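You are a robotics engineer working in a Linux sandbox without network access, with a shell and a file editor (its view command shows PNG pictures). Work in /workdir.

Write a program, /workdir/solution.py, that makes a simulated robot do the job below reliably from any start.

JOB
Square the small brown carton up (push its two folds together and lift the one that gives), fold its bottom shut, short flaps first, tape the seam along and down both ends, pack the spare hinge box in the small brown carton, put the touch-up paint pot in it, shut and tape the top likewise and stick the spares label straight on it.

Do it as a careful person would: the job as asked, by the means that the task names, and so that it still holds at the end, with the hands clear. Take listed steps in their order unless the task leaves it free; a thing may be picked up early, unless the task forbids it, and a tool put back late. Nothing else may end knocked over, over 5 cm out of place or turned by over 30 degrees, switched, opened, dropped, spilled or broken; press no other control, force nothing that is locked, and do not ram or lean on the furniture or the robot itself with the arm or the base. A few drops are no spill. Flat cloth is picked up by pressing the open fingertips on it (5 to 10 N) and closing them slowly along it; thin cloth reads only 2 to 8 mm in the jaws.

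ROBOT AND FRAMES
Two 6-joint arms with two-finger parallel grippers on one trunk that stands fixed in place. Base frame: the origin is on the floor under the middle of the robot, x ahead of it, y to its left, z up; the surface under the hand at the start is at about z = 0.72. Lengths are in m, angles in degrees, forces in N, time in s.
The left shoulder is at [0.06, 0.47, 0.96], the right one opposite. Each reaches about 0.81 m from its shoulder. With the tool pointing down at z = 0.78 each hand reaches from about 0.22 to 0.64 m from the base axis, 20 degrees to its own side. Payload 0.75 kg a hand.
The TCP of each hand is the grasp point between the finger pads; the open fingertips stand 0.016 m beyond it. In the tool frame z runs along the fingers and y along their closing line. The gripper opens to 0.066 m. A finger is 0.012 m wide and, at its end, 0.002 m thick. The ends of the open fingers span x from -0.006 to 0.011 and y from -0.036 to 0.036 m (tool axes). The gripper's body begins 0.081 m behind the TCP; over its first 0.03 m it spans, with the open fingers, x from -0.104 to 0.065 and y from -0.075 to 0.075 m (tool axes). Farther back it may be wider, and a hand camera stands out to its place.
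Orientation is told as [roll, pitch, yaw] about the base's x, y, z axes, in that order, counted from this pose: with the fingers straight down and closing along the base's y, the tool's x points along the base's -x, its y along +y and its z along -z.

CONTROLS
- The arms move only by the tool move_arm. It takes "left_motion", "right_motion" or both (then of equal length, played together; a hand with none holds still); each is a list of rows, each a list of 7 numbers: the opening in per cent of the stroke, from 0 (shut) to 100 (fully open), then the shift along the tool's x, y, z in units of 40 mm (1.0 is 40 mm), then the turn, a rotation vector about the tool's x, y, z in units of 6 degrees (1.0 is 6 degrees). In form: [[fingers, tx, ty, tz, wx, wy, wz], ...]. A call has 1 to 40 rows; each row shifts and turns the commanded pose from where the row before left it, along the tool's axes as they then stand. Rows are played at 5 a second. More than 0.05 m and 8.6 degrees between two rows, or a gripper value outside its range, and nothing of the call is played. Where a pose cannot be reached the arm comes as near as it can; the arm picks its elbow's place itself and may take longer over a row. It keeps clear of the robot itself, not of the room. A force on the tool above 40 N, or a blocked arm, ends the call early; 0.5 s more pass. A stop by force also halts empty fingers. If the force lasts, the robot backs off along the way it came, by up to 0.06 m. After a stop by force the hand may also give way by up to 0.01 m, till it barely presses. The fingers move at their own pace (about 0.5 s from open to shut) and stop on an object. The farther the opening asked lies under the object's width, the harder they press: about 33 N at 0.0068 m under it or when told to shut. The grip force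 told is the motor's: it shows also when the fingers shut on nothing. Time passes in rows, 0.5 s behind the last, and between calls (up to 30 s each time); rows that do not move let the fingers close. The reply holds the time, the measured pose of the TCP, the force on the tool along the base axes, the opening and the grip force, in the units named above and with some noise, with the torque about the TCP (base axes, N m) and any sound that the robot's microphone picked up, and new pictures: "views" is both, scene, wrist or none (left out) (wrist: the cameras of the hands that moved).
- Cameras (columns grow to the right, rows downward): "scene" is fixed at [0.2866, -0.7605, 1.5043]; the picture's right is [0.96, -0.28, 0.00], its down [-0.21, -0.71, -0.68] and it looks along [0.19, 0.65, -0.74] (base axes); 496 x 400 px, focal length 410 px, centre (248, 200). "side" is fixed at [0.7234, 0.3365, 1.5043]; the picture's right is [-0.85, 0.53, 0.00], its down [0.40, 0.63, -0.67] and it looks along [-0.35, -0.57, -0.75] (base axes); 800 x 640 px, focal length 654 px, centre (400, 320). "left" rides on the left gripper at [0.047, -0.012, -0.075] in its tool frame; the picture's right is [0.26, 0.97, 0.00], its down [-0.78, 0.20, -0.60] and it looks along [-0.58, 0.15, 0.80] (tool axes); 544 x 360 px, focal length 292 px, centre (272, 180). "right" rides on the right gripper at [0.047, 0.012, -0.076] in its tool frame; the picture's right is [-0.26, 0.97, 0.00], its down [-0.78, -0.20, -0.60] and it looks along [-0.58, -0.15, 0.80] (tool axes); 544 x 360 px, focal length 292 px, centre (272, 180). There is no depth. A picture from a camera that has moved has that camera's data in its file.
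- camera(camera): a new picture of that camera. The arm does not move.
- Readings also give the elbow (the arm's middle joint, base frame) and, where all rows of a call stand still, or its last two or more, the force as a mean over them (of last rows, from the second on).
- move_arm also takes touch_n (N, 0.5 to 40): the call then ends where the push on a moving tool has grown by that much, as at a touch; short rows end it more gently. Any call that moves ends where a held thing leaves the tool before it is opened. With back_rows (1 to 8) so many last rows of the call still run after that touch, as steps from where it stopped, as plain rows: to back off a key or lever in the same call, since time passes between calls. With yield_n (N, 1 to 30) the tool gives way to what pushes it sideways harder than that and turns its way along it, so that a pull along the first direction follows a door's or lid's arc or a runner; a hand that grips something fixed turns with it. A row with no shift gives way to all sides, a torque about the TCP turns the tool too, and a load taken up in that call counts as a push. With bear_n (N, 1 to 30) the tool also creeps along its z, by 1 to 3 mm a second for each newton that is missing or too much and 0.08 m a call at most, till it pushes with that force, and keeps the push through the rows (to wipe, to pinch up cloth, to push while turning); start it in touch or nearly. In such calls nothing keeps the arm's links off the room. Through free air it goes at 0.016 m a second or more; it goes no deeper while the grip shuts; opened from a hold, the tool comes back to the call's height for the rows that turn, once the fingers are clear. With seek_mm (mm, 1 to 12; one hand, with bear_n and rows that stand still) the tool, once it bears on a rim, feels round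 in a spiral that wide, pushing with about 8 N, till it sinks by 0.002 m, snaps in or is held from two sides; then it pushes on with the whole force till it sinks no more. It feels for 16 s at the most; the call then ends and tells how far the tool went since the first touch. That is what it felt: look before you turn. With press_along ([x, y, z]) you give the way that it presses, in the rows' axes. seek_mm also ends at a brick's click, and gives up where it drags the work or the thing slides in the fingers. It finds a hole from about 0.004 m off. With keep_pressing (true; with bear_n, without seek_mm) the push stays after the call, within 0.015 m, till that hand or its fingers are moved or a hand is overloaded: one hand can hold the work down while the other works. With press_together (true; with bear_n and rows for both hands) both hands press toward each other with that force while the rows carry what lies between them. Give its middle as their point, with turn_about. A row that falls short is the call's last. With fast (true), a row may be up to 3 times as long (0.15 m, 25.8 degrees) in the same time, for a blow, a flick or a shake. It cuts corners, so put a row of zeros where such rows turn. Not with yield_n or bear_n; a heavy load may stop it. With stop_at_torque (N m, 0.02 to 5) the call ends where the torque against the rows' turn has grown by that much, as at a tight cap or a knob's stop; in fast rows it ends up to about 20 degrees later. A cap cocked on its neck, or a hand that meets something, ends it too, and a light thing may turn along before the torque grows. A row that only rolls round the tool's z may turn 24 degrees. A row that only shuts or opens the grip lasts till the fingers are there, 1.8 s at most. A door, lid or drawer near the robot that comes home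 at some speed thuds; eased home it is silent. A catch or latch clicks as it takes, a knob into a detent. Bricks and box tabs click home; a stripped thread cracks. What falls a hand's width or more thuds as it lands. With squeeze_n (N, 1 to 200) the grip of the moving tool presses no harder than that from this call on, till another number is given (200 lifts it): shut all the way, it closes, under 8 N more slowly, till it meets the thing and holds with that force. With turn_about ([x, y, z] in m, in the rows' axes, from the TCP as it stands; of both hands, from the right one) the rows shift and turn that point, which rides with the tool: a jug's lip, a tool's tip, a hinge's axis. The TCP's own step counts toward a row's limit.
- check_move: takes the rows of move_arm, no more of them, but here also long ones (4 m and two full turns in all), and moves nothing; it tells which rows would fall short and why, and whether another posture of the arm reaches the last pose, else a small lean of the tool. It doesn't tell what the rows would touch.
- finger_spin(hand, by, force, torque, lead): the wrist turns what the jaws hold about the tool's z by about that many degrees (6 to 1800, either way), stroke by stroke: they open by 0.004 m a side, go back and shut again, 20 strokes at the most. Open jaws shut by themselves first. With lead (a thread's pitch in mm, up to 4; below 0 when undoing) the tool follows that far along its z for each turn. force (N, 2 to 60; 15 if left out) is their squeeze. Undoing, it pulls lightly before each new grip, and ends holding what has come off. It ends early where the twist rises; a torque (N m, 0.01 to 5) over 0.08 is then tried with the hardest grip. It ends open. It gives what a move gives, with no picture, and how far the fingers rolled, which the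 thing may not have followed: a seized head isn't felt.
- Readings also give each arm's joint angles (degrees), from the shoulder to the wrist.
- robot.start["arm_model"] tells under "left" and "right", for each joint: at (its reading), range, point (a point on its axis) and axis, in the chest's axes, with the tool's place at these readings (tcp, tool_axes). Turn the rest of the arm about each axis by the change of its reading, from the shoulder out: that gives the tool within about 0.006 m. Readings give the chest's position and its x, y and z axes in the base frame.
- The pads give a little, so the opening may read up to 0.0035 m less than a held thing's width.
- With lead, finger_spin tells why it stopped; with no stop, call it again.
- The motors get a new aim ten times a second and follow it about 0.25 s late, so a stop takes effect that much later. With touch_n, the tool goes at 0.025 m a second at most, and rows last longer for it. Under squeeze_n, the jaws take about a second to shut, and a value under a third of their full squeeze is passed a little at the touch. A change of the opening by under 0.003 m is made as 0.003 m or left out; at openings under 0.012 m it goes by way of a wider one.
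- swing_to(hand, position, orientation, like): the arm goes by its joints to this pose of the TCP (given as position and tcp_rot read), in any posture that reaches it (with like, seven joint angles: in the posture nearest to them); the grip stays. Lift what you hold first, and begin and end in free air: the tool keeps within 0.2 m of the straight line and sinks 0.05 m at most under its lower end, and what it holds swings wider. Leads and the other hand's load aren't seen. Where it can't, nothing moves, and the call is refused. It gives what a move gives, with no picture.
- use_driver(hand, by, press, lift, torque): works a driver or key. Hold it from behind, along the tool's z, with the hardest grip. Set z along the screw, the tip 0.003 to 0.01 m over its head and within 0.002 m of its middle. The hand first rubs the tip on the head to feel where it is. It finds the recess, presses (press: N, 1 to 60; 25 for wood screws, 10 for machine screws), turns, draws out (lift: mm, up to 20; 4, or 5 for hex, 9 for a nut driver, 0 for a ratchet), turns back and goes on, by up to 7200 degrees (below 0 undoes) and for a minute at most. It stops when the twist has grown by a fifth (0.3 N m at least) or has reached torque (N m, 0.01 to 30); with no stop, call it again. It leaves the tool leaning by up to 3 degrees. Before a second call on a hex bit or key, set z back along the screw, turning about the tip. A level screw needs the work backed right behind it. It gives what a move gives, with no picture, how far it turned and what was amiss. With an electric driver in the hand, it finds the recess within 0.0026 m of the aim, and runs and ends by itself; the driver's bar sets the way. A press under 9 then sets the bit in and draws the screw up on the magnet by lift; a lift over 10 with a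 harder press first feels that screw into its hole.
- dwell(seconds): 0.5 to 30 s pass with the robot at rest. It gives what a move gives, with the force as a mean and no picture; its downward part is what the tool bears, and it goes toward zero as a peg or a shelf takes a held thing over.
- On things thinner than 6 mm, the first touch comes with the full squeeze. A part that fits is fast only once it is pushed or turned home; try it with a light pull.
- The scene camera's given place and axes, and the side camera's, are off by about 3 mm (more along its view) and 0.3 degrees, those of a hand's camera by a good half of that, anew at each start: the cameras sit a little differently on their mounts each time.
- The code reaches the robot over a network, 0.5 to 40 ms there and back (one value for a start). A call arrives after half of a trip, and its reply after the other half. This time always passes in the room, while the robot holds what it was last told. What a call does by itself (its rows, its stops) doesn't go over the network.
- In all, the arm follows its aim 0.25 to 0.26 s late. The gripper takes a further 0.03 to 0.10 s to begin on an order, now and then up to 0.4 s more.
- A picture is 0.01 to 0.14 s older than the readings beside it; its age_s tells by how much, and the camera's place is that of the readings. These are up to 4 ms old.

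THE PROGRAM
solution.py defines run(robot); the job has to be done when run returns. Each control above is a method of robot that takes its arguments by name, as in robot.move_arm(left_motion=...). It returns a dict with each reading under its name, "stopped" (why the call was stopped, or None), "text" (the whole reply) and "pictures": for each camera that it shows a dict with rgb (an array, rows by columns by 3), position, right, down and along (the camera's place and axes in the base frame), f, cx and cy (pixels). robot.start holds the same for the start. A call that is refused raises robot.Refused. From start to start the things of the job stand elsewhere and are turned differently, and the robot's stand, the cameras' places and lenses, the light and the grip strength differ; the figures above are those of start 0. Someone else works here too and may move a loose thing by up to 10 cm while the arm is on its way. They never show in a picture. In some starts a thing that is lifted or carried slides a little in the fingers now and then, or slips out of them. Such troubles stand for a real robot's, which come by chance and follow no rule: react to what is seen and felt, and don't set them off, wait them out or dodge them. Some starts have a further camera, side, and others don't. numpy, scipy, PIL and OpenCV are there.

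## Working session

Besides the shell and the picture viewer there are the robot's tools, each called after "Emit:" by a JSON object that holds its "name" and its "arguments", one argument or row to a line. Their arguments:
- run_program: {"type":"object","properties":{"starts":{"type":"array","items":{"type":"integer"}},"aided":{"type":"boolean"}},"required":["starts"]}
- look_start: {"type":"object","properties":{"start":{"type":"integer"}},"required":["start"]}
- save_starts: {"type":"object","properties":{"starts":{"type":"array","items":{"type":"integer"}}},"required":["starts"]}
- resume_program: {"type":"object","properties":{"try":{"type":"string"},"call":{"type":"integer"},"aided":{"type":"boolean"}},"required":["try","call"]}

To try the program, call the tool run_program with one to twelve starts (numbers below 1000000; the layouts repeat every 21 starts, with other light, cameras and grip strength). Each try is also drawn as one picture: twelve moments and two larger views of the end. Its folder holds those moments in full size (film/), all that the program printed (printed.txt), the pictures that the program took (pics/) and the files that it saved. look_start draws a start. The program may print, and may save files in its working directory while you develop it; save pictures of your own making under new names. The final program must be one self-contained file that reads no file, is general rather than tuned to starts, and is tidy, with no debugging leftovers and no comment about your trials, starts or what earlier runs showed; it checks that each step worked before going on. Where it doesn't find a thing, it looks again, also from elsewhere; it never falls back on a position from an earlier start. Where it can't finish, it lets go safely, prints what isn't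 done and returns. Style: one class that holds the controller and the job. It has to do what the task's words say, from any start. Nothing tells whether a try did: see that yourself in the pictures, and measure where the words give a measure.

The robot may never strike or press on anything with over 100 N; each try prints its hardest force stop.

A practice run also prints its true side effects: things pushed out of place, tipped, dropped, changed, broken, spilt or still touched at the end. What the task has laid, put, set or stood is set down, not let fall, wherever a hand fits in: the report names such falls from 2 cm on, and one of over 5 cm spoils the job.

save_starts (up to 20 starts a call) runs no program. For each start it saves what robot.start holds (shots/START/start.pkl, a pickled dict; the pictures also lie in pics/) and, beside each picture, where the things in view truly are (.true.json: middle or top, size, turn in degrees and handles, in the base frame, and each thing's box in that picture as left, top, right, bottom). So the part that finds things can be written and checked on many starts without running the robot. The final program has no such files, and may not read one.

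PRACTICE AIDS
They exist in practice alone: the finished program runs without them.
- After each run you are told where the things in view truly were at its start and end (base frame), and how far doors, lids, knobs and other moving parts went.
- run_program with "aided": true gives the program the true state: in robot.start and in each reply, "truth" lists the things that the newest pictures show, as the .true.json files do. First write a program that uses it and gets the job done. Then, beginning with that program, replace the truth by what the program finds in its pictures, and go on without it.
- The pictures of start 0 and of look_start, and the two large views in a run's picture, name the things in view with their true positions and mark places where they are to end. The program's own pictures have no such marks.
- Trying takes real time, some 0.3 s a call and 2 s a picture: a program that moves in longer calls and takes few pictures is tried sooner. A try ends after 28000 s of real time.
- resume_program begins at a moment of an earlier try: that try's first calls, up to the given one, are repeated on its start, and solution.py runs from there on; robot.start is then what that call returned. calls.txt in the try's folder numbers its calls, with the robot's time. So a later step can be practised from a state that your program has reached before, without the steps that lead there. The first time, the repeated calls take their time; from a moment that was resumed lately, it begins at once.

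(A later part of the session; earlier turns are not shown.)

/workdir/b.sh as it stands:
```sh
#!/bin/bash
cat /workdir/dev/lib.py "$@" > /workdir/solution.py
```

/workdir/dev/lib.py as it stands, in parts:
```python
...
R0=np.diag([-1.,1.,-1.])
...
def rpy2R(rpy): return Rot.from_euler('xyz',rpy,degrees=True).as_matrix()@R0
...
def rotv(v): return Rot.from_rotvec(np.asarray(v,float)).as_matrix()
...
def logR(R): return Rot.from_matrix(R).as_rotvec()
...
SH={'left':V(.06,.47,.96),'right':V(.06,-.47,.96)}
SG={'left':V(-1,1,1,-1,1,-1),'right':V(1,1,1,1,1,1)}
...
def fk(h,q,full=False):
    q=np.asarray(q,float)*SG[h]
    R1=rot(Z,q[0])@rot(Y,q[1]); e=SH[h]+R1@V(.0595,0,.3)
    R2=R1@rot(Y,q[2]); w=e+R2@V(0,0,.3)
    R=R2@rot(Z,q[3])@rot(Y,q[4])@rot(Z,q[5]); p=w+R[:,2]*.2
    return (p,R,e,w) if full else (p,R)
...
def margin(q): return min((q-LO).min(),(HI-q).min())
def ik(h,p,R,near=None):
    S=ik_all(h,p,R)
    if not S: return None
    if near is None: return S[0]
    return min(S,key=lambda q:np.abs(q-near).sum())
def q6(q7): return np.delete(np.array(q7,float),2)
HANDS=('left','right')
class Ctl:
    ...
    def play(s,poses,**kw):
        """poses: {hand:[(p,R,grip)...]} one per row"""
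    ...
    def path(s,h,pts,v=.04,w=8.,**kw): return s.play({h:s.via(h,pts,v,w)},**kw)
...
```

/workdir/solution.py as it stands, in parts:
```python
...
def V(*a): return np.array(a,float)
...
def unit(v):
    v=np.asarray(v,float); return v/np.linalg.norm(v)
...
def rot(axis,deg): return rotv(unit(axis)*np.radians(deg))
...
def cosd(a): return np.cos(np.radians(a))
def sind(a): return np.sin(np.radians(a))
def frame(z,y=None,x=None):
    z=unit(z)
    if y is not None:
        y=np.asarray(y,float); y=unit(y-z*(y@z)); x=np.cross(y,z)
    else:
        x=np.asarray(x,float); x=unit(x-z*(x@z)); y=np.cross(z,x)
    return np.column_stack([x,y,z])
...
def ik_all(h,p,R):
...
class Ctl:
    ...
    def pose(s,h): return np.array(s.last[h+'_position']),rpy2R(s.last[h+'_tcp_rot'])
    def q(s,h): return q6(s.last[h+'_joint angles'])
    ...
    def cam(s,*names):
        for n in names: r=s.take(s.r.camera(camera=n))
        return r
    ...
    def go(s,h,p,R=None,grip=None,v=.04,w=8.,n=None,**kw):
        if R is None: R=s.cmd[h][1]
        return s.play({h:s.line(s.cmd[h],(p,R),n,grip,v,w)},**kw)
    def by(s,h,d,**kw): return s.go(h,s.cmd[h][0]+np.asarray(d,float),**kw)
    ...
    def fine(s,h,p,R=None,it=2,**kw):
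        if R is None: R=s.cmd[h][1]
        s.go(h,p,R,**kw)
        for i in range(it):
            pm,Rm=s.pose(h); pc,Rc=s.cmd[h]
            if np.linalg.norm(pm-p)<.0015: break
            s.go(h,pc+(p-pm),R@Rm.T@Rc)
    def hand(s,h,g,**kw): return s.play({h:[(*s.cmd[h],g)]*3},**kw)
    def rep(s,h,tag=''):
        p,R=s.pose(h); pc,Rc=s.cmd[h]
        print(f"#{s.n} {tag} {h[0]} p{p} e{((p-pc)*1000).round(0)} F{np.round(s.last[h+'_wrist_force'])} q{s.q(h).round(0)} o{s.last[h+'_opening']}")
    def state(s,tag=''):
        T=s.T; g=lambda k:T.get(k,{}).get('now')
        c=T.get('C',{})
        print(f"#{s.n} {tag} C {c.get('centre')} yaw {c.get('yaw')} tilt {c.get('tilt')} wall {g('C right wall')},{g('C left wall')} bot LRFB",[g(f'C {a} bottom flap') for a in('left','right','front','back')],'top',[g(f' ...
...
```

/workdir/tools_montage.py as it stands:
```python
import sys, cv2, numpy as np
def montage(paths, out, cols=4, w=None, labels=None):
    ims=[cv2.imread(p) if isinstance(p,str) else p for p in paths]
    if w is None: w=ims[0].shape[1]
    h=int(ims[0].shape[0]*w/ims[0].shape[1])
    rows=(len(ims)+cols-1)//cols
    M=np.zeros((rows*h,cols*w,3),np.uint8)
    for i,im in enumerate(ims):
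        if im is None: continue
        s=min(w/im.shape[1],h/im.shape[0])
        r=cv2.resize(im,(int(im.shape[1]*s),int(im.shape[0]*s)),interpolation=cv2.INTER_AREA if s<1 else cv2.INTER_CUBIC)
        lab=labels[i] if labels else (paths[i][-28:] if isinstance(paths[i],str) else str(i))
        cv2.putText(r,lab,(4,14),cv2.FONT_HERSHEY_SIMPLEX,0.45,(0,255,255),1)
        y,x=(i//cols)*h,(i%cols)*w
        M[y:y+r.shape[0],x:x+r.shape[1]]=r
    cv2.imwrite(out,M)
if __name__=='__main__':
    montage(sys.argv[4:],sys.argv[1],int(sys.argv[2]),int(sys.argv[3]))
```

View /workdir/tmp/m.png

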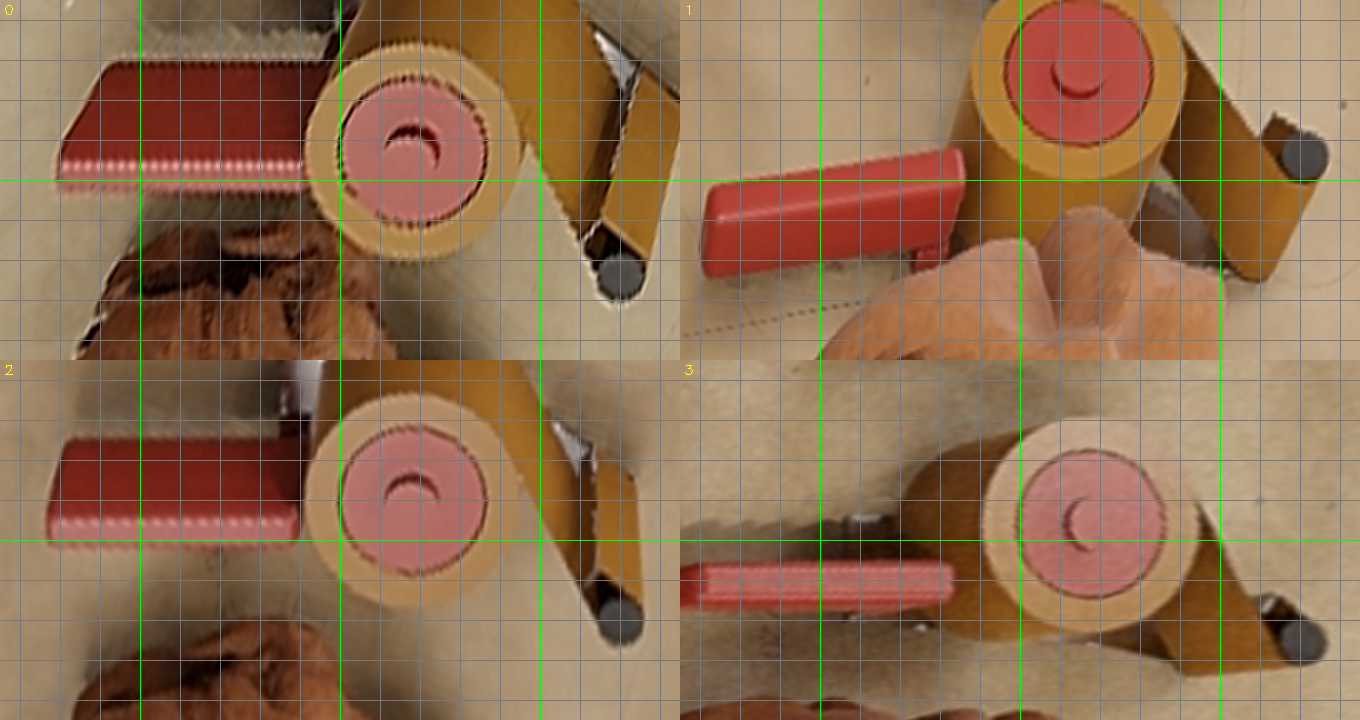

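```bash
cd /workdir
cat > dev/gun.py <<'E'
ROLLER=V(.141,-.05,0); GRASP=V(-.062,-.018,-.002); GAM=30
GT=frame([sind(GAM),0,-cosd(GAM)],y=[0,1,0])
def gunR(travel,beta):
    t=unit(travel); u=-t*cosd(beta)-Z*sind(beta); v=-t*sind(beta)+Z*cosd(beta)
    return np.column_stack([u,v,np.cross(u,v)])
def gun_tool(roller,Rg): return roller+Rg@(GRASP-ROLLER),Rg@GT
def gstate(c,tag=''):
    g=c.T['red tape gun']; ce=V(*g['centre']); hd=V(*g['handles'][0])
    p,R=c.pose('right'); Rg=R@GT.T; o=p-Rg@GRASP
    print(f"#{c.n} {tag} gun ctr-err{(Rg.T@(ce-o)*1000).round()} hdl-err{(Rg.T@(hd-o-Rg@V(-.094,-.017,0))*1000).round()} roller{o+Rg@ROLLER} low {g['foot_top_z'][0]} F{np.round(c.last['right_wrist_force'])} T{c.last['right_torque']}", [l for l in c.last['text'].split('\n') if 'sound' in l or 'hear' in l])
def pick_gun(c):
    g=c.T['red tape gun']; o=V(*g['centre']); Rg=rot(Z,g['yaw'])
    p=o+Rg@GRASP; R=Rg@GT
    c.fine('right',p+V(0,0,.07),R,grip=80); c.fine('right',p,R,v=.02); c.rep('right'); c.cam('right')
    c.hand('right',0); c.rep('right'); gstate(c)
    c.by('right',[0,0,.15],v=.02); c.rep('right'); gstate(c); c.cam('right')
E
cat > dev/e3.py <<'E'
def run(robot):
    c=Ctl(robot)
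    c.go('left',[.3,.2,.95])
    pick_gun(c)
    t=unit([-.5,.87,0]); s=V(.52,-.26,.733+.012)
    Rg=gunR(t,45)
    c.go('right',*gun_tool(s+V(0,0,.08),Rg),w=5); c.rep('right'); gstate(c); c.cam('side','scene')
    c.go('right',*gun_tool(s+V(0,0,.02),Rg)); gstate(c)
    for dz in(.01,0,-.01,-.02):
        c.go('right',*gun_tool(s+V(0,0,dz),Rg),v=.005); gstate(c,dz)
    for d in(.03,.06,.10,.14):
        c.go('right',*gun_tool(s+t*d+V(0,0,-.02),Rg),v=.01); gstate(c,d); c.state()
    c.cam('side','scene','right')
    print(list(c.T))
E
./b.sh dev/gun.py dev/e3.py; cat > tmp/t.py <<'E'
exec(open('/workdir/solution.py').read())
t=unit([-.5,.87,0]); s=V(.52,-.26,.745)
for b in (20,45,90,130):
  for d in (0,.14): print(b,d,[q.round() for q in ik_all('right',*gun_tool(s+t*d,gunR(t,b)))])
E
python3 tmp/t.py
```

```text
20 0 [array([  64.,   43.,  106., -109.,   68., -102.]), array([ 64.,  43., 106.,  71., -68.,  78.])]
20 0.14 [array([  78.,   54.,   80.,  -92.,   73., -120.]), array([ 78.,  54.,  80.,  88., -73.,  60.])]
45 0 [array([  53.,   23.,  118., -113.,   46.,  -88.]), array([ 53.,  23., 118.,  67., -46.,  92.])]
45 0.14 [array([  70.,   33.,   99.,  -91.,   56., -102.]), array([ 70.,  33.,  99.,  89., -56.,  78.])]
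90 0 [array([ 16.,  11., 120., 130.,  15.,  42.]), array([  16.,   11.,  120.,  -50.,  -15., -138.])]
90 0.14 [array([  40.,   10.,  121., -139.,   14.,  -35.]), array([ 40.,  10., 121.,  41., -14., 145.])]
130 0 [array([ -9.,  34., 102.,  96.,  53.,  92.]), array([ -9.,  34., 102., -84., -53., -88.])]
130 0.14 [array([  9.,  26., 119., 120.,  45.,  76.]), array([   9.,   26.,  119.,  -60.,  -45., -104.])]
```

Emit:
{"name": "run_program", "arguments": {
  "starts": [10],
  "aided": true
}}

```text
start 10: the program ran to its end; ended at 25 s after 25 calls; force stops 0; side effects: spares gun is still touched; picture: runs/006_start10/film.png
truly, at the start (base frame, m): small brown carton middle [0.42, -0.015, 0.722], turned -85.0 degrees; spare hinge box middle [0.453, -0.429, 0.741], turned -104.0 degrees; small brown carton inside top [0.375, -0.019, 0.808], turned -85.0 degrees; touch-up paint pot middle [0.56, -0.414, 0.748], turned -125.0 degrees; spares label middle [0.587, 0.168, 0.795], turned -119.0 degrees; small brown carton back wall middle [0.436, -0.184, 0.732], turned to 178.0 degrees (shut 90.0, open 0.0); small brown carton back top flap middle [0.529, -0.175, 0.732], turned to 0.0 degrees (shut 90.0, open 0.0); small brown carton back bottom flap middle [0.342, -0.192, 0.732], turned to 0.0 degrees (shut 90.0, open 0.0); small brown carton left bottom flap middle [0.327, 0.012, 0.729], turned to 0.0 degrees (shut 90.0, open 0.0); small brown carton front bottom flap middle [0.326, -0.023, 0.722], turned to 0.0 degrees (shut 90.0, open 0.0); small brown carton left wall middle [0.416, 0.02, 0.729], turned to 2.0 degrees (shut 90.0, open 0.0); red tape gun middle [0.434, -0.557, 0.749], turned -1.0 degrees; small brown carton left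 top flap middle [0.506, 0.029, 0.729], turned to 0.0 degrees (shut 90.0, open 0.0); carton leaflet middle [0.799, -0.185, 0.853], turned -92.0 degrees; small brown carton front top flap middle [0.513, -0.006, 0.722], turned to 0.0 degrees (shut 90.0, open 0.0)
truly, at the end (base frame, m): small brown carton middle [0.42, -0.015, 0.722], turned -85.0 degrees; spare hinge box middle [0.424, -0.413, 0.741], turned -107.0 degrees; small brown carton inside top [0.375, -0.019, 0.808], turned -85.0 degrees; touch-up paint pot middle [0.56, -0.414, 0.748], turned -125.0 degrees; spares label middle [0.587, 0.168, 0.795], turned -119.0 degrees; red tape gun middle [0.372, -0.386, 0.836], turned -28.0 degrees; small brown carton back bottom flap middle [0.342, -0.192, 0.732], turned to 0.0 degrees (shut 90.0, open 0.0); small brown carton back wall middle [0.436, -0.184, 0.732], turned to 178.0 degrees (shut 90.0, open 0.0); small brown carton left bottom flap middle [0.327, 0.012, 0.729], turned to 0.0 degrees (shut 90.0, open 0.0); small brown carton back top flap middle [0.529, -0.175, 0.732], turned to 0.0 degrees (shut 90.0, open 0.0); small brown carton left wall middle [0.416, 0.02, 0.729], turned to 2.0 degrees (shut 90.0, open 0.0); small brown carton front bottom flap middle [0.326, -0.023, 0.722], turned to 0.0 degrees (shut 90.0, open 0.0); small brown carton left top flap middle [0.506, 0.029, 0.729], turned to 0.0 degrees (shut 90.0, open 0.0); label feeder middle [0.61, 0.155, 0.757], turned -119.0 degrees; small brown carton front top flap middle [0.513, -0.006, 0.722], turned to 0.0 degrees (shut 90.0, open 0.0); orange t-shirt middle [0.427, -0.747, 0.764], its own corners (two of the hem, then the upper outer ends) [[0.333, -0.755, 0.723], [0.437, -0.729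, 0.722], [0.346, -0.876, 0.732], [0.358, -0.688, 0.721]], the middle of its top edge [0.537, -0.779, 0.725], 12% lying open
truly, parts that move: small brown carton back wall turns from 90 (shut) to 0 (open) degrees: 178 at the start, 178 to 178 on the way, 178 at the end; small brown carton back top flap turns from 90 (shut) to 0 (open) degrees: 0 at the start, 0 to 0 on the way, 0 at the end; small brown carton back bottom flap turns from 90 (shut) to 0 (open) degrees: 0 at the start, 0 to 0 on the way, 0 at the end; small brown carton left bottom flap turns from 90 (shut) to 0 (open) degrees: 0 at the start, 0 to 0 on the way, 0 at the end; small brown carton front bottom flap turns from 90 (shut) to 0 (open) degrees: 0 at the start, 0 to 0 on the way, 0 at the end; small brown carton left wall turns from 90 (shut) to 0 (open) degrees: 2 at the start, 2 to 2 on the way, 2 at the end; small brown carton left top flap turns from 90 (shut) to 0 (open) degrees: 0 at the start, 0 to 0 on the way, 0 at the end; small brown carton front top flap turns from 90 (shut) to 0 (open) degrees: 0 at the start, 0 to 0 on the way, 0 at the end
 r p[ 0.364 -0.572  0.886] e[ -6.   6. -11.] F[  1.  -0. -11.] q[-26.  -9. 141.  31.  25. -52.] o0.0217
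#9  gun ctr-err[ -7.  14. -15.] hdl-err[-2.  3.  5.] roller[ 0.567 -0.606  0.881] low 0.806 F[  1.  -0. -11.] T[-0.11, 0.26, -0.09] []
#11  r p[ 0.415 -0.348  0.944] e[ -46. -194.  -47.] F[-7. -2. -1.] q[ 18. -12. 142.  79.   2.   4.] o0.0217
#11  gun ctr-err[-15.   8. -21.] hdl-err[-10.  -3.  -2.] roller[ 0.541 -0.492  0.868] low 0.835 F[-7. -2. -1.] T[0.19, 0.42, 0.17] []
#14  gun ctr-err[-16.   9. -23.] hdl-err[-11.  -2.  -3.] roller[ 0.554 -0.535  0.835] low 0.802 F[1. 0. 1.] T[0.04, 0.43, -0.01] []
#15 0.01 gun ctr-err[-17.   9. -23.] hdl-err[-12.  -2.  -4.] roller[ 0.555 -0.54   0.827] low 0.793 F[ 2. -0.  1.] T[0.01, 0.46, -0.01] []
#16 0 gun ctr-err[-17.   9. -24.] hdl-err[-12.  -1.  -3.] roller[ 0.557 -0.546  0.82 ] low 0.786 F[1. 1. 1.] T[-0.01, 0.43, -0.03] []
#17 -0.01 gun ctr-err[-18.   9. -24.] hdl-err[-12.  -1.  -4.] roller[ 0.56  -0.552  0.813] low 0.778 F[1. 1. 0.] T[0.04, 0.44, -0.04] []
#18 -0.02 gun ctr-err[-18.   9. -24.] hdl-err[-12.  -1.  -3.] roller[ 0.56  -0.56   0.805] low 0.769 F[-0.  1.  0.] T[0.1, 0.46, -0.16] []
#19 0.03 gun ctr-err[-18.  10. -24.] hdl-err[-13.  -1.  -4.] roller[ 0.532 -0.556  0.787] low 0.751 F[ 7. -1. -7.] T[-0.01, 0.45, 0.01] []
#19  C [0.42, -0.015, 0.722] yaw -85.0 tilt 0 wall None,2.0 bot LRFB [0.0, None, 0.0, 0.0] top [0.0, -0.0, 0.0, 0.0]
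#20 0.06 gun ctr-err[-19.  10. -24.] hdl-err[-13.  -0.  -3.] roller[ 0.505 -0.55   0.775] low 0.739 F[ 7. -1. -7.] T[0.04, 0.49, 0.04] []
#20  C [0.42, -0.015, 0.722] yaw -85.0 tilt 0 wall None,2.0 bot LRFB [0.0, None, 0.0, 0.0] top [0.0, -0.0, 0.0, 0.0]
#21 0.1 gun ctr-err[-19.  11. -24.] hdl-err[-14.   1.  -3.] roller[ 0.479 -0.54   0.774] low 0.739 F[ 4. -1.  3.] T[-0.11, 0.15, 0.07] []
#21  C [0.42, -0.015, 0.722] yaw -85.0 tilt 0 wall None,2.0 bot LRFB [0.0, None, 0.0, 0.0] top [0.0, -0.0, 0.0, 0.0]
#22 0.14 gun ctr-err[-21.  13. -21.] hdl-err[-15.   0.  -5.] roller[ 0.452 -0.526  0.768] low 0.744 F[5. 0. 5.] T[-0.29, -0.27, 0.24] []
#22  C [0.42, -0.015, 0.722] yaw -85.0 tilt 0 wall None,2.0 bot LRFB [0.0, None, 0.0, 0.0] top [0.0, -0.0, 0.0, 0.0]
['C', 'spare hinge box', 'C inside', 'touch-up paint pot', 'spares label', 'C back wall', 'C back top flap', 'C back bottom flap', 'C left bottom flap', 'C front bottom flap', 'C left wall', 'red tape gun', 'C left top flap', 'carton leaflet', 'C front top flap', 'label feeder', 'orange t-shirt', 'C right top flap']
```

```bash
cd /workdir; cat >> dev/lib.py <<'E'
    def jrows(s,h,q0,q1,v=.04,w=8.,grip=None):
        n=1
        while True:
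            L=[fk(h,q0+(q1-q0)*k/n) for k in range(n+1)]
            if all(np.linalg.norm(a[0]-b[0])<=v and np.degrees(np.linalg.norm(logR(a[1].T@b[1])))<=w for a,b in zip(L,L[1:])) and np.abs(q1-q0).max()/n<=1.5*w: break
            n+=1
        return [(p,R,grip) for p,R in L[1:]]
    def qc(s,h): return ik(h,*s.cmd[h],near=s.q(h))
    def jgo(s,h,q1,v=.04,w=8.,grip=None,**kw): return s.play({h:s.jrows(h,s.qc(h),q1,v,w,grip)},**kw)
E
cat > dev/e4.py <<'E'
def wander(c,name,n,seed,zmin,log):
    rng=np.random.default_rng(seed); h='right'; k=0
    while k<n:
        q0=c.qc(h); q=q0+rng.uniform(-1,1,6)*V(25,20,25,50,40,70)*rng.choice([1,1,.15])
        if margin(q)<12 or q[4]<15 or abs(q[3])>130: continue
        L=[fk(h,q0+(q-q0)*a,True) for a in np.linspace(.2,1,5)]
        if not all(zmin<p[2]<1.15 and .3<p[0]<.55 and -.6<p[1]<0 and R[2,2]<.1 and w[2]>.97 and w[0]>.2 for p,R,e,w in L): continue
        r=c.jgo(h,q); k+=1
        log.append(dict(name=name,qc=q,q0=q0,r={a:b for a,b in r.items() if a.startswith('right')},T=dict(c.T[name]),stop=r['stopped']))
def run(robot):
    c=Ctl(robot); log=[]
    c.go('left',[.3,.35,1.0])
    b=c.T['spare hinge box']; p=V(*b['centre']); R=rot(Z,(b['yaw']+90)%180-90)@R0
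    c.fine('right',p+V(0,0,.08),R); c.fine('right',p+V(0,0,.005),R,v=.02); c.hand('right',0); c.rep('right')
    c.by('right',[0,0,.2],v=.02); back=c.qc('right')
    wander(c,'spare hinge box',120,1,.9,log)
    c.jgo('right',back); c.go('right',p+V(0,0,.008),R,v=.02); c.hand('right',100); c.by('right',[0,0,.15])
    c.go('right',[.42,-.55,.95],R0); c.cam('right')
    pick_gun(c); c.by('right',[0,0,.12])
    wander(c,'red tape gun',100,2,1.0,log)
    pickle.dump(log,open('cal.pkl','wb')); print(c.last['text'])
E
./b.sh dev/gun.py dev/e4.py
```

```text
(no output)
```

Emit:
{"name": "run_program", "arguments": {
  "starts": [10],
  "aided": true
}}

```text
start 10: the program ran to its end; ended at 304 s after 244 calls; force stops 0; side effects: spares gun is still touched; picture: runs/007_start10/film.png
truly, at the start (base frame, m): small brown carton middle [0.42, -0.015, 0.722], turned -85.0 degrees; spare hinge box middle [0.453, -0.429, 0.741], turned -104.0 degrees; small brown carton inside top [0.375, -0.019, 0.808], turned -85.0 degrees; touch-up paint pot middle [0.56, -0.414, 0.748], turned -125.0 degrees; spares label middle [0.587, 0.168, 0.795], turned -119.0 degrees; small brown carton back wall middle [0.436, -0.184, 0.732], turned to 178.0 degrees (shut 90.0, open 0.0); small brown carton back top flap middle [0.529, -0.175, 0.732], turned to 0.0 degrees (shut 90.0, open 0.0); small brown carton back bottom flap middle [0.342, -0.192, 0.732], turned to 0.0 degrees (shut 90.0, open 0.0); small brown carton left bottom flap middle [0.327, 0.012, 0.729], turned to 0.0 degrees (shut 90.0, open 0.0); small brown carton front bottom flap middle [0.326, -0.023, 0.722], turned to 0.0 degrees (shut 90.0, open 0.0); small brown carton left wall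 middle [0.416, 0.02, 0.729], turned to 2.0 degrees (shut 90.0, open 0.0); red tape gun middle [0.434, -0.557, 0.749], turned -1.0 degrees; small brown carton left top flap middle [0.506, 0.029, 0.729], turned to 0.0 degrees (shut 90.0, open 0.0); carton leaflet middle [0.799, -0.185, 0.853], turned -92.0 degrees; small brown carton front top flap middle [0.513, -0.006, 0.722], turned to 0.0 degrees (shut 90.0, open 0.0)
truly, at the end (base frame, m): small brown carton middle [0.42, -0.015, 0.722], turned -85.0 degrees; spare hinge box middle [0.456, -0.425, 0.741], turned -102.0 degrees; small brown carton inside top [0.375, -0.019, 0.808], turned -85.0 degrees; touch-up paint pot middle [0.56, -0.414, 0.748], turned -125.0 degrees; spares label middle [0.587, 0.168, 0.795], turned -119.0 degrees; red tape gun middle [0.35, -0.585, 1.094], turned -43.0 degrees; vice handle middle [0.643, 0.49, 0.777], turned to 0.0 degrees (shut 0.0, open 4900.0); small brown carton left bottom flap middle [0.327, 0.012, 0.729], turned to 0.0 degrees (shut 90.0, open 0.0); orange t-shirt middle [0.427, -0.747, 0.764], its own corners (two of the hem, then the upper outer ends) [[0.333, -0.755, 0.723], [0.437, -0.729, 0.722], [0.346, -0.876, 0.732], [0.358, -0.688, 0.721]], the middle of its top edge [0.537, -0.779, 0.725], 12% lying open; small brown carton left wall middle [0.416, 0.02, 0.729], turned to 2.0 degrees (shut 90.0, open 0.0); label feeder middle [0.61, 0.155, 0.757], turned -119.0 degrees
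truly, parts that move: small brown carton back wall turns from 90 (shut) to 0 (open) degrees: 178 at the start, 178 to 178 on the way, 178 at the end; small brown carton back top flap turns from 90 (shut) to 0 (open) degrees: 0 at the start, 0 to 0 on the way, 0 at the end; small brown carton back bottom flap turns from 90 (shut) to 0 (open) degrees: 0 at the start, 0 to 0 on the way, 0 at the end; small brown carton left bottom flap turns from 90 (shut) to 0 (open) degrees: 0 at the start, 0 to 0 on the way, 0 at the end; small brown carton front bottom flap turns from 90 (shut) to 0 (open) degrees: 0 at the start, 0 to 0 on the way, 0 at the end; small brown carton left wall turns from 90 (shut) to 0 (open) degrees: 2 at the start, 2 to 2 on the way, 2 at the end; small brown carton left top flap turns from 90 (shut) to 0 (open) degrees: 0 at the start, 0 to 0 on the way, 0 at the end; small brown carton front top flap turns from 90 (shut) to 0 (open) degrees: 0 at the start, 0 to 0 on the way, 0 at the end
#7  r p[ 0.452 -0.429  0.745] e[5. 2. 4.] F[-4. -0.  4.] q[  6.  32. 110.   1.  38. -71.] o0.0537
#139  r p[ 0.372 -0.574  0.746] e[0. 6. 1.] F[-4.  3.  1.] q[ -26.   23.  145.  141.   19. -165.] o0.053
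#141  r p[ 0.372 -0.576  0.747] e[0. 3. 2.] F[-4.  2.  2.] q[ -26.   23.  145.  141.   20. -164.] o0.0222
#141  gun ctr-err[-2. 20. -0.] hdl-err[ 1. 10.  1.] roller[ 0.574 -0.615  0.749] low 0.719 F[-4.  2.  2.] T[0.17, -0.18, -0.1] []
#142  r p[ 0.364 -0.572  0.885] e[ -8.   7. -10.] F[  2.   1. -11.] q[-26.  -9. 142.  31.  25. -52.] o0.0217
#142  gun ctr-err[ -6.  14. -15.] hdl-err[-1.  3.  5.] roller[ 0.566 -0.606  0.881] low 0.805 F[  2.   1. -11.] T[-0.17, 0.2, -0.1] []
time_s: 304.0
left_position: [0.2986, 0.3503, 0.9983]
left_tcp_rot: [0.1, 0.5, -0.3]
left_wrist_force: [0.0, 0.4, 1.0]
left_torque: [-0.03, 0.01, 0.02]
left_opening: 0.066
left_gripper_force: 0.1
left_joint angles: [26.6, -15.6, 0.0, 118.6, 0.1, 77.6, 26.2]
left_elbow: [0.0388, 0.4807, 1.2651]
right_position: [0.3432, -0.5633, 1.1411]
right_tcp_rot: [-14.1, 67.3, 123.9]
right_wrist_force: [5.6, 2.5, 0.3]
right_torque: [0.25, 0.14, -0.12]
right_opening: 0.0215
right_gripper_force: 32.2
right_joint angles: [11.0, -41.5, 0.0, 133.1, -64.0, 54.3, -98.8]
right_elbow: [-0.0909, -0.4999, 1.2239]
right joints allow a turn about the tool's z of: [270.0, -70.0]
chest position: [0.0001, -0.0001, 0.9602]
chest axes: [[1.0, 0.0, -0.0001], [0.0, 1.0, 0.0001], [0.0001, -0.0001, 1.0]]
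```

```bash
cd /workdir; ls runs/007_start10; cat > tmp/fit.py <<'E'
exec(open('/workdir/dev/lib.py').read())
from scipy.optimize import least_squares
L=pickle.load(open('/workdir/runs/007_start10/cal.pkl','rb'))
h='right'
def jac(q):
    p,R,e,w=fk(h,q,True); qq=q*SG[h]
    a1=Z; a2=rot(Z,qq[0])@Y; R2=rot(Z,qq[0])@rot(Y,qq[1]+qq[2]); a4=R2[:,2]; a5=R2@rot(Z,qq[3])@Y; a6=R[:,2]
    return [(a1,SH[h]),(a2,SH[h]),(a2,e),(a4,w),(a5,w),(a6,w)]
def gtau(q,pts,m):
    J=jac(q); return np.array([sum(mm*9.81*np.cross(P-o,-Z)@a for (P,k),mm in zip(pts,m) if k>=j) for j,(a,o) in enumerate(J)])
for name in('spare hinge box','red tape gun'):
    D=[d for d in L if d['name']==name]
    Q=np.array([q6(d['r']['right_joint angles']) for d in D]); QC=np.array([d['qc'] for d in D]); Q0=np.array([d['q0'] for d in D])
    Pm=np.array([d['r']['right_position'] for d in D]); Rm=np.array([rpy2R(d['r']['right_tcp_rot']) for d in D])
    e=np.array([fk(h,q)[0] for q in Q])-Pm
    print(name,'fk-read mm',e.mean(0)*1000,e.std(0)*1000)
    E=Q-QC; S=np.sign(QC-Q0)
    big=np.abs(QC-Q0)>3
    for j in range(6):
        b=big[:,j]; print(' j',j+1,'err +dir %.2f(%.2f) -dir %.2f(%.2f)'%(E[b&(S[:,j]>0),j].mean(),E[b&(S[:,j]>0),j].std(),E[b&(S[:,j]<0),j].mean(),E[b&(S[:,j]<0),j].std()))
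    C=np.array([d['T']['centre'] for d in D])
    loc=np.einsum('nji,nj->ni',Rm,C-Pm); print(' local',loc.mean(0)*1000,loc.std(0)*1000)
    TA=[]
    for q in Q:
        p,R,el,w=fk(h,q,True); TA.append([gtau(q,[((SH[h]+el)/2,1),((el+w)/2,3),(w+R[:,2]*.085-R[:,0]*.01,5)],[.8,.8,.9])+gtau(q,[(p+R@loc.mean(0),5)],[.15 if 'box' in name else .55])][0])
    TA=np.array(TA)
    def model(x,mode):
        dq=x[3:9]+0*Q
        if 'f' in mode: dq=dq+x[9:15]*TA
        if 'b' in mode: dq=dq+x[15:21]*np.tanh(TA/.05)
        if 's' in mode: dq=dq+x[21:27]*S
        out=[]
        for q,d,pm in zip(Q,dq,Pm):
            p,R=fk(h,q+d); out.append(p+R@x[:3]+pm-fk(h,q)[0])
        return np.array(out)
    for mode in('','f','b','s','fb','fbs'):
        r=least_squares(lambda x:np.r_[(model(x,mode)-C).ravel()*1000,x[3:]*.05],np.zeros(27),x_scale=np.r_[[.001]*3,[1]*24])
        print(mode,'rms',((model(r.x,mode)-C)*1000).std(0).round(2),'g',(r.x[:3]*1000).round(1),'off',r.x[3:9].round(2),'flex',r.x[9:15].round(2),'bl',r.x[15:21].round(2),'dir',r.x[21:].round(2))
E
python3 tmp/fit.py
```

```text
cal.pkl
calls.txt
film
film.png
pics
printed.txt
solution.py
spare hinge box fk-read mm [-0.005 -0.046 -0.145] [0.241 0.264 0.307]
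 j 1 err +dir 0.10(0.28) -dir 0.08(0.19)
 j 2 err +dir -0.33(0.43) -dir 1.19(0.51)
 j 3 err +dir -0.45(0.54) -dir 0.69(0.75)
 j 4 err +dir -0.33(0.40) -dir 0.47(0.35)
 j 5 err +dir -0.12(0.37) -dir 0.28(0.25)
 j 6 err +dir -0.24(0.32) -dir 0.06(0.51)
 local [ 6.113 -1.767  1.784] [3.276 4.227 7.537]
 rms [1.22 0.83 0.99] g [ 3.  -0.1  5.6] off [ 1.57  0.38 -0.63 -3.7   0.51  0.  ] flex [0. 0. 0. 0. 0. 0.] bl [0. 0. 0. 0. 0. 0.] dir [0. 0. 0. 0. 0. 0.]
f rms [1.06 0.88 0.8 ] g [2.8 0.2 5.7] off [ 1.59 -0.65 -1.19 -3.82  0.04 -0.02] flex [-0.    0.1   0.23 -0.07 -0.3  -5.71] bl [0. 0. 0. 0. 0. 0.] dir [0. 0. 0. 0. 0. 0.]
b rms [1.22 0.89 0.9 ] g [ 3.1 -0.2  5.2] off [ 1.56  0.23 -0.33 -3.7   0.55 -0.  ] flex [-0. -0. -0.  0.  0.  0.] bl [-0.    0.23 -0.33 -0.08 -0.08  8.41] dir [0. 0. 0. 0. 0. 0.]
s rms [1.19 0.84 0.99] g [ 3.  -0.1  5.6] off [ 1.57  0.37 -0.63 -3.7   0.5  -0.02] flex [-0. -0.  0. -0.  0.  0.] bl [-0. -0. -0.  0. -0.  0.] dir [-0.01  0.   -0.01 -0.04  0.03 -3.74]
fb rms [0.98 0.91 0.79] g [2.8 0.2 5.6] off [ 1.58 -0.35 -0.58 -3.81 -0.06 -0.01] flex [ 0.    0.1   0.24 -0.02 -0.84 -2.19] bl [  0.    -0.35  -0.58  -0.09   0.2  -11.94] dir [0. 0. 0. 0. 0. 0.]
fbs rms [0.97 0.9  0.78] g [2.8 0.2 5.6] off [ 1.59 -0.37 -0.59 -3.82 -0.08 -0.04] flex [-0.    0.1   0.25 -0.03 -0.83 -2.16] bl [  0.    -0.37  -0.59  -0.09   0.21 -12.91] dir [-0.01  0.    0.02 -0.06  0.03 -1.06]
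red tape gun fk-read mm [ 0.021 -0.013 -0.15 ] [0.247 0.263 0.337]
 j 1 err +dir 0.17(0.35) -dir 0.37(0.32)
 j 2 err +dir -0.14(0.36) -dir 1.09(0.51)
 j 3 err +dir -0.37(0.36) -dir 0.91(0.35)
 j 4 err +dir -0.14(0.82) -dir 0.61(0.80)
 j 5 err +dir -0.14(0.23) -dir 0.49(0.30)
 j 6 err +dir -0.10(1.04) -dir 0.64(1.01)
 local [-41.238  20.3    37.547] [7.305 5.83  6.504]
 rms [1.45 0.85 1.01] g [-47.2  20.8  36.4] off [ 1.56  0.69 -0.74 -3.76  0.87  0.01] flex [0. 0. 0. 0. 0. 0.] bl [0. 0. 0. 0. 0. 0.] dir [0. 0. 0. 0. 0. 0.]
f rms [1.41 0.79 1.05] g [-47.2  20.8  36.3] off [ 1.57  0.66 -0.84 -3.82  0.86  0.02] flex [-0.    0.01  0.02 -0.12  0.01  3.56] bl [0. 0. 0. 0. 0. 0.] dir [0. 0. 0. 0. 0. 0.]
b rms [1.42 0.78 0.98] g [-47.3  20.8  36.3] off [ 1.57  0.36 -0.38 -3.84  0.88 -0.  ] flex [-0. -0.  0.  0. -0.  0.] bl [ 0.    0.36 -0.38 -0.15  0.02  0.88] dir [0. 0. 0. 0. 0. 0.]
s rms [1.45 0.85 1.  ] g [-47.2  20.8  36.4] off [ 1.56  0.69 -0.74 -3.75  0.88  0.01] flex [ 0. -0. -0.  0. -0. -0.] bl [0. 0. 0. 0. 0. 0.] dir [-0.01 -0.01 -0.   -0.01  0.   -0.02]
fb rms [1.44 0.77 0.89] g [-47.1  20.7  36.5] off [ 1.57  0.29 -0.44 -3.82  0.76 -0.04] flex [ 0.    0.01  0.04  0.   -0.2  -3.72] bl [ 0.    0.29 -0.44 -0.16  0.09  1.54] dir [0. 0. 0. 0. 0. 0.]
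fbs rms [1.43 0.78 0.89] g [-47.1  20.7  36.4] off [ 1.57  0.3  -0.44 -3.83  0.78 -0.04] flex [ 0.    0.    0.04 -0.   -0.19 -3.77] bl [-0.    0.3  -0.44 -0.16  0.09  1.6 ] dir [-0.01 -0.01  0.01 -0.    0.03 -0.13]
```

```bash
cd /workdir
cat > tmp/design.py <<'E'
exec(open('/workdir/dev/lib.py').read())
rng=np.random.default_rng(0)
MOUNT={'left':(V(.047,-.012,-.075),frame([-.58,.15,.8],x=[.26,.97,0])),'right':(V(.047,.012,-.076),frame([-.58,-.15,.8],x=[-.26,.97,0]))}
def cam(h,q,m=np.zeros(6)):
    p,R=fk(h,q); return p+R@(MOUNT[h][0]+m[:3]),R@MOUNT[h][1]@rotv(m[3:])
def cands(h,n):
    out=[]
    while len(out)<n:
        y=rng.uniform(.06,.3) if h=='left' else rng.uniform(-.55,-.2)
        p=V(rng.uniform(.3,.52),y,rng.uniform(.88,1.1))
        tg=V(rng.uniform(.45,.62),rng.uniform(-.2,.1) if h=='left' else rng.uniform(-.42,-.1),.72)
        d=unit(tg-p)
        if d[2]>-.55: continue
        Rc=frame(d,x=rot(Z,rng.uniform(-100,100))@Y); R=Rc@MOUNT[h][1].T
        for q in ik_all(h,p,R)[:1]:
            pp,RR,e,w=fk(h,q,True)
            if margin(q)>15 and 20<q[4]<110 and abs(q[3])<85 and abs(q[5])<140 and 35<q[2]<145 and w[0]<.56 and w[2]>1.0 and (w[1]>.08 if h=='left' else w[1]<-.18): out.append(q)
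    return out
def J(h,q):
    c0,R0_=cam(h,q); cols=[]
    for k in range(12):
        x=np.zeros(12); x[k]=1e-4
        c,R=cam(h,q+np.degrees(x[:6]),x[6:]); cols.append(np.r_[(c-c0),logR(R@R0_.T)]/1e-4)
    A=np.array(cols).T
    G=np.zeros((6,6)); G[:3,:3]=np.eye(3); G[3:,3:]=np.eye(3); G[:3,3:]=np.array([np.cross(e,c0-V(.45,-.1,.72)) for e in np.eye(3)]).T
    W=np.diag([1/.0015]*3+[1/.003]*3)
    return W@np.hstack([A,G])
res={}
for h in HANDS:
    C=cands(h,500); Js=[J(h,q) for q in C]; I=[j.T@j for j in Js]
    P0=np.diag(1/np.r_[[.05]*6,[.0017]*3,[.003]*3,[.1,.1,.1],[.1,.1,.005]]**2)
    T=[np.array([np.r_[(fk(h,q+np.eye(6)[k]*.01)[0]-fk(h,q)[0]),.15*logR(fk(h,q+np.eye(6)[k]*.01)[1]@fk(h,q)[1].T)]/np.radians(.01) for k in range(6)]).T for q in C[:40]]
    M=sum(t.T@t for t in T)/len(T)
    cost=lambda S:np.trace(M@np.linalg.inv(P0+sum(I[i] for i in S))[:6,:6])
    S=list(range(7))
    for it in range(3):
        for k in range(7): S[k]=min((i for i in range(len(C)) if i not in S[:k]+S[k+1:]),key=lambda i:cost(S[:k]+[i]+S[k+1:]))
    Q=np.array([C[i] for i in S]).round()
    import itertools
    o=min(itertools.permutations(range(7)),key=lambda o:sum(np.abs(Q[a]-Q[b]).max() for a,b in zip(o,o[1:])))
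    Q=Q[list(o)]; print(h,np.sqrt(cost(S))*1000); print(Q.astype(int).tolist())
    for a,b in zip(Q,Q[1:]):
        P=np.array([fk(h,a+(b-a)*t)[0] for t in np.linspace(0,1,11)]); print(P[0],P.min(0),P.max(0))
E
python3 tmp/design.py
```

```text
left 3.233235312775927
[[63, 16, 94, -14, 58, 2], [64, 10, 81, -21, 83, -8], [22, 40, 45, 23, 110, -53], [29, -16, 104, 4, 72, -68], [-4, 1, 122, 79, 85, 6], [-2, 22, 83, 75, 94, 41], [53, 2, 106, 4, 30, 128]]
[0.308 0.074 0.938] [0.308 0.074 0.938] [0.314 0.113 1.054]
[0.313 0.113 1.054] [0.313 0.113 0.999] [0.481 0.221 1.054]
[0.481 0.221 0.999] [0.353 0.221 0.999] [0.481 0.292 1.088]
[0.353 0.292 1.088] [0.332 0.275 1.033] [0.383 0.297 1.088]
[0.383 0.297 1.054] [0.383 0.292 1.054] [0.497 0.297 1.092]
[0.497 0.292 1.092] [0.349 0.075 0.991] [0.497 0.292 1.092]
right 2.570057864358674
[[43, -15, 108, -2, 70, 91], [31, -16, 138, 48, 33, 27], [-25, 27, 75, 72, 105, 56], [-49, -15, 124, 61, 102, 10], [31, 47, 40, -5, 109, -29], [54, -3, 114, -55, 94, -40], [-17, -33, 121, 2, 68, -97]]
[ 0.312 -0.244  1.058] [ 0.294 -0.244  0.955] [ 0.312 -0.216  1.058]
[ 0.303 -0.229  0.955] [ 0.303 -0.481  0.955] [ 0.518 -0.229  1.09 ]
[ 0.518 -0.481  1.09 ] [ 0.316 -0.518  1.09 ] [ 0.518 -0.481  1.11 ]
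[ 0.316 -0.504  1.091] [ 0.316 -0.504  0.945] [ 0.501 -0.224  1.091]
[ 0.501 -0.224  0.945] [ 0.351 -0.348  0.945] [ 0.501 -0.224  1.053]
[ 0.351 -0.348  1.053] [ 0.318 -0.542  1.035] [ 0.352 -0.348  1.072]
```

```bash
cd /workdir; cat > dev/e5.py <<'E'
SURVEY={'left':[[63,16,94,-14,58,2],[64,10,81,-21,83,-8],[22,40,45,23,110,-53],[29,-16,104,4,72,-68],[-4,1,122,79,85,6],[-2,22,83,75,94,41],[53,2,106,4,30,128],[30,20,105,10,45,30]],
'right':[[43,-15,108,-2,70,91],[31,-16,138,48,33,27],[-25,27,75,72,105,56],[-49,-15,124,61,102,10],[31,47,40,-5,109,-29],[54,-3,114,-55,94,-40],[-17,-33,121,2,68,-97],[-10,0,110,0,75,-10]]}
def run(robot):
    c=Ctl(robot); log=[]
    for k in range(8):
        r=c.play({h:c.jrows(h,c.qc(h),V(*SURVEY[h][k]))+[(*fk(h,SURVEY[h][k]),None)]*2 for h in HANDS},views='wrist')
        for h in HANDS: log.append(dict(r['pictures'][h],name=h,q=c.q(h),pose=c.pose(h)))
        if k in(3,):
            for n in('scene','side'): log.append(dict(c.cam(n)['pictures'][n],name=n))
    pickle.dump((log,c.T),open('survey.pkl','wb'))
E
./b.sh dev/e5.py
```

```text
(no output)
```

Emit:
{"name": "run_program", "arguments": {
  "starts": [10,16],
  "aided": true
}}

```text
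start 10: the program ran to its end; ended at 26 s after 10 calls; force stops 0; side effects: none; picture: runs/008_start10/film.png
truly, at the start (base frame, m): small brown carton middle [0.42, -0.015, 0.722], turned -85.0 degrees; spare hinge box middle [0.453, -0.429, 0.741], turned -104.0 degrees; small brown carton inside top [0.375, -0.019, 0.808], turned -85.0 degrees; touch-up paint pot middle [0.56, -0.414, 0.748], turned -125.0 degrees; spares label middle [0.587, 0.168, 0.795], turned -119.0 degrees; small brown carton back wall middle [0.436, -0.184, 0.732], turned to 178.0 degrees (shut 90.0, open 0.0); small brown carton back top flap middle [0.529, -0.175, 0.732], turned to 0.0 degrees (shut 90.0, open 0.0); small brown carton back bottom flap middle [0.342, -0.192, 0.732], turned to 0.0 degrees (shut 90.0, open 0.0); small brown carton left bottom flap middle [0.327, 0.012, 0.729], turned to 0.0 degrees (shut 90.0, open 0.0); small brown carton front bottom flap middle [0.326, -0.023, 0.722], turned to 0.0 degrees (shut 90.0, open 0.0); small brown carton left wall middle [0.416, 0.02, 0.729], turned to 2.0 degrees (shut 90.0, open 0.0); red tape gun middle [0.434, -0.557, 0.749], turned -1.0 degrees; small brown carton left top flap middle [0.506, 0.029, 0.729], turned to 0.0 degrees (shut 90.0, open 0.0); carton leaflet middle [0.799, -0.185, 0.853], turned -92.0 degrees; small brown carton front top flap middle [0.513, -0.006, 0.722], turned to 0.0 degrees (shut 90.0, open 0.0)
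truly, at the end (base frame, m): small brown carton middle [0.42, -0.015, 0.722], turned -85.0 degrees; spare hinge box middle [0.453, -0.429, 0.741], turned -104.0 degrees; small brown carton inside top [0.375, -0.019, 0.808], turned -85.0 degrees; touch-up paint pot middle [0.56, -0.414, 0.748], turned -125.0 degrees; spares label middle [0.587, 0.168, 0.795], turned -119.0 degrees; label feeder middle [0.61, 0.155, 0.757], turned -119.0 degrees; red tape gun middle [0.434, -0.557, 0.749], turned -1.0 degrees; small brown carton left wall middle [0.416, 0.02, 0.729], turned to 2.0 degrees (shut 90.0, open 0.0); small brown carton left top flap middle [0.506, 0.029, 0.729], turned to 0.0 degrees (shut 90.0, open 0.0); small brown carton left bottom flap middle [0.327, 0.012, 0.729], turned to 0.0 degrees (shut 90.0, open 0.0); small brown carton front top flap middle [0.513, -0.006, 0.722], turned to 0.0 degrees (shut 90.0, open 0.0); orange t-shirt middle [0.427, -0.747, 0.764], its own corners (two of the hem, then the upper outer ends) [[0.333, -0.755, 0.723], [0.437, -0.729, 0.722], [0.346, -0.876, 0.732], [0.358, -0.688, 0.721]], the middle of its top edge [0.537, -0.779, 0.725], 12% lying open; small brown carton front bottom flap middle [0.326, -0.023, 0.722], turned to 0.0 degrees (shut 90.0, open 0.0); vice handle middle [0.643, 0.49, 0.777], turned to 0.0 degrees (shut 0.0, open 4900.0); small brown carton right bottom flap middle [0.349, -0.227, 0.725], turned to -0.0 degrees (shut 90.0, open 0.0); small brown carton right wall middle [0.439, -0.219, 0.725], turned to 2.0 degrees (shut 90.0, open 0.0)
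truly, parts that move: small brown carton back wall turns from 90 (shut) to 0 (open) degrees: 178 at the start, 178 to 178 on the way, 178 at the end; small brown carton back top flap turns from 90 (shut) to 0 (open) degrees: 0 at the start, 0 to 0 on the way, 0 at the end; small brown carton back bottom flap turns from 90 (shut) to 0 (open) degrees: 0 at the start, 0 to 0 on the way, 0 at the end; small brown carton left bottom flap turns from 90 (shut) to 0 (open) degrees: 0 at the start, 0 to 0 on the way, 0 at the end; small brown carton front bottom flap turns from 90 (shut) to 0 (open) degrees: 0 at the start, 0 to 0 on the way, 0 at the end; small brown carton left wall turns from 90 (shut) to 0 (open) degrees: 2 at the start, 2 to 2 on the way, 2 at the end; small brown carton left top flap turns from 90 (shut) to 0 (open) degrees: 0 at the start, 0 to 0 on the way, 0 at the end; small brown carton front top flap turns from 90 (shut) to 0 (open) degrees: 0 at the start, 0 to 0 on the way, 0 at the end

start 16: the program ran to its end; ended at 26 s after 10 calls; force stops 0; side effects: none; picture: runs/008_start16/film.png
truly, at the start (base frame, m): small brown carton middle [0.391, -0.12, 0.722], turned -98.0 degrees; spare hinge box middle [0.395, -0.442, 0.741], turned -10.0 degrees; small brown carton inside top [0.347, -0.114, 0.808], turned -98.0 degrees; touch-up paint pot middle [0.55, -0.453, 0.748], turned -82.0 degrees; spares label middle [0.497, 0.126, 0.795], turned -90.0 degrees; small brown carton left bottom flap middle [0.307, -0.073, 0.729], turned to 0.0 degrees (shut 90.0, open 0.0); small brown carton front bottom flap middle [0.298, -0.107, 0.722], turned to 0.0 degrees (shut 90.0, open 0.0); small brown carton left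 wall middle [0.396, -0.085, 0.729], turned to 2.0 degrees (shut 90.0, open 0.0); red tape gun middle [0.46, -0.583, 0.749], turned -8.0 degrees; small brown carton back wall middle [0.369, -0.288, 0.732], turned to 178.0 degrees (shut 90.0, open 0.0); small brown carton back top flap middle [0.462, -0.301, 0.732], turned to 0.0 degrees (shut 90.0, open 0.0); small brown carton left top flap middle [0.485, -0.097, 0.729], turned to 0.0 degrees (shut 90.0, open 0.0); small brown carton back bottom flap middle [0.276, -0.275, 0.732], turned to 0.0 degrees (shut 90.0, open 0.0); label feeder middle [0.523, 0.126, 0.757], turned -90.0 degrees; small brown carton front top flap middle [0.484, -0.132, 0.722], turned to 0.0 degrees (shut 90.0, open 0.0)
truly, at the end (base frame, m): small brown carton middle [0.391, -0.12, 0.722], turned -98.0 degrees; spare hinge box middle [0.395, -0.442, 0.741], turned -10.0 degrees; small brown carton inside top [0.347, -0.114, 0.808], turned -98.0 degrees; touch-up paint pot middle [0.55, -0.453, 0.748], turned -82.0 degrees; spares label middle [0.497, 0.126, 0.795], turned -90.0 degrees; label feeder middle [0.523, 0.126, 0.757], turned -90.0 degrees; red tape gun middle [0.46, -0.583, 0.749], turned -8.0 degrees; vice handle middle [0.593, 0.44, 0.777], turned to 0.0 degrees (shut 0.0, open 4900.0); small brown carton back wall middle [0.369, -0.288, 0.732], turned to 178.0 degrees (shut 90.0, open 0.0); small brown carton back top flap middle [0.462, -0.301, 0.732], turned to 0.0 degrees (shut 90.0, open 0.0); orange t-shirt middle [0.377, -0.797, 0.764], its own corners (two of the hem, then the upper outer ends) [[0.283, -0.805, 0.723], [0.387, -0.779, 0.722], [0.296, -0.926, 0.732], [0.308, -0.738, 0.721]], the middle of its top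 edge [0.487, -0.829, 0.725], 12% lying open; small brown carton left wall middle [0.396, -0.085, 0.729], turned to 2.0 degrees (shut 90.0, open 0.0); small brown carton left bottom flap middle [0.307, -0.073, 0.729], turned to 0.0 degrees (shut 90.0, open 0.0); small brown carton back bottom flap middle [0.276, -0.275, 0.732], turned to 0.0 degrees (shut 90.0, open 0.0); small brown carton left top flap middle [0.485, -0.097, 0.729], turned to 0.0 degrees (shut 90.0, open 0.0); vice jaw middle [0.714, 0.44, 0.813], slid to -0.002 (shut -0.002, open 0.055)
truly, parts that move: small brown carton left bottom flap turns from 90 (shut) to 0 (open) degrees: 0 at the start, 0 to 0 on the way, 0 at the end; small brown carton front bottom flap turns from 90 (shut) to 0 (open) degrees: 0 at the start, 0 to 0 on the way, 0 at the end; small brown carton left wall turns from 90 (shut) to 0 (open) degrees: 2 at the start, 2 to 2 on the way, 2 at the end; small brown carton back wall turns from 90 (shut) to 0 (open) degrees: 178 at the start, 178 to 178 on the way, 178 at the end; small brown carton back top flap turns from 90 (shut) to 0 (open) degrees: 0 at the start, 0 to 0 on the way, 0 at the end; small brown carton left top flap turns from 90 (shut) to 0 (open) degrees: 0 at the start, 0 to 0 on the way, 0 at the end; small brown carton back bottom flap turns from 90 (shut) to 0 (open) degrees: 0 at the start, 0 to 0 on the way, 0 at the end; small brown carton front top flap turns from 90 (shut) to 0 (open) degrees: 0 at the start, 0 to 0 on the way, 0 at the end
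```

```bash
cd /workdir; cat > tmp/v.py <<'E'
import sys,pickle; sys.path.insert(0,'/workdir')
from tools_montage import montage
L,T=pickle.load(open('/workdir/runs/008_start16/survey.pkl','rb'))
L=[p for p in L if p['name']=='left']+[p for p in L if p['name']=='right']
montage([p['rgb'][:,:,::-1].copy() for p in L],'/workdir/tmp/m.png',4,400)
E
python3 tmp/v.py
```

```text
(no output)
```

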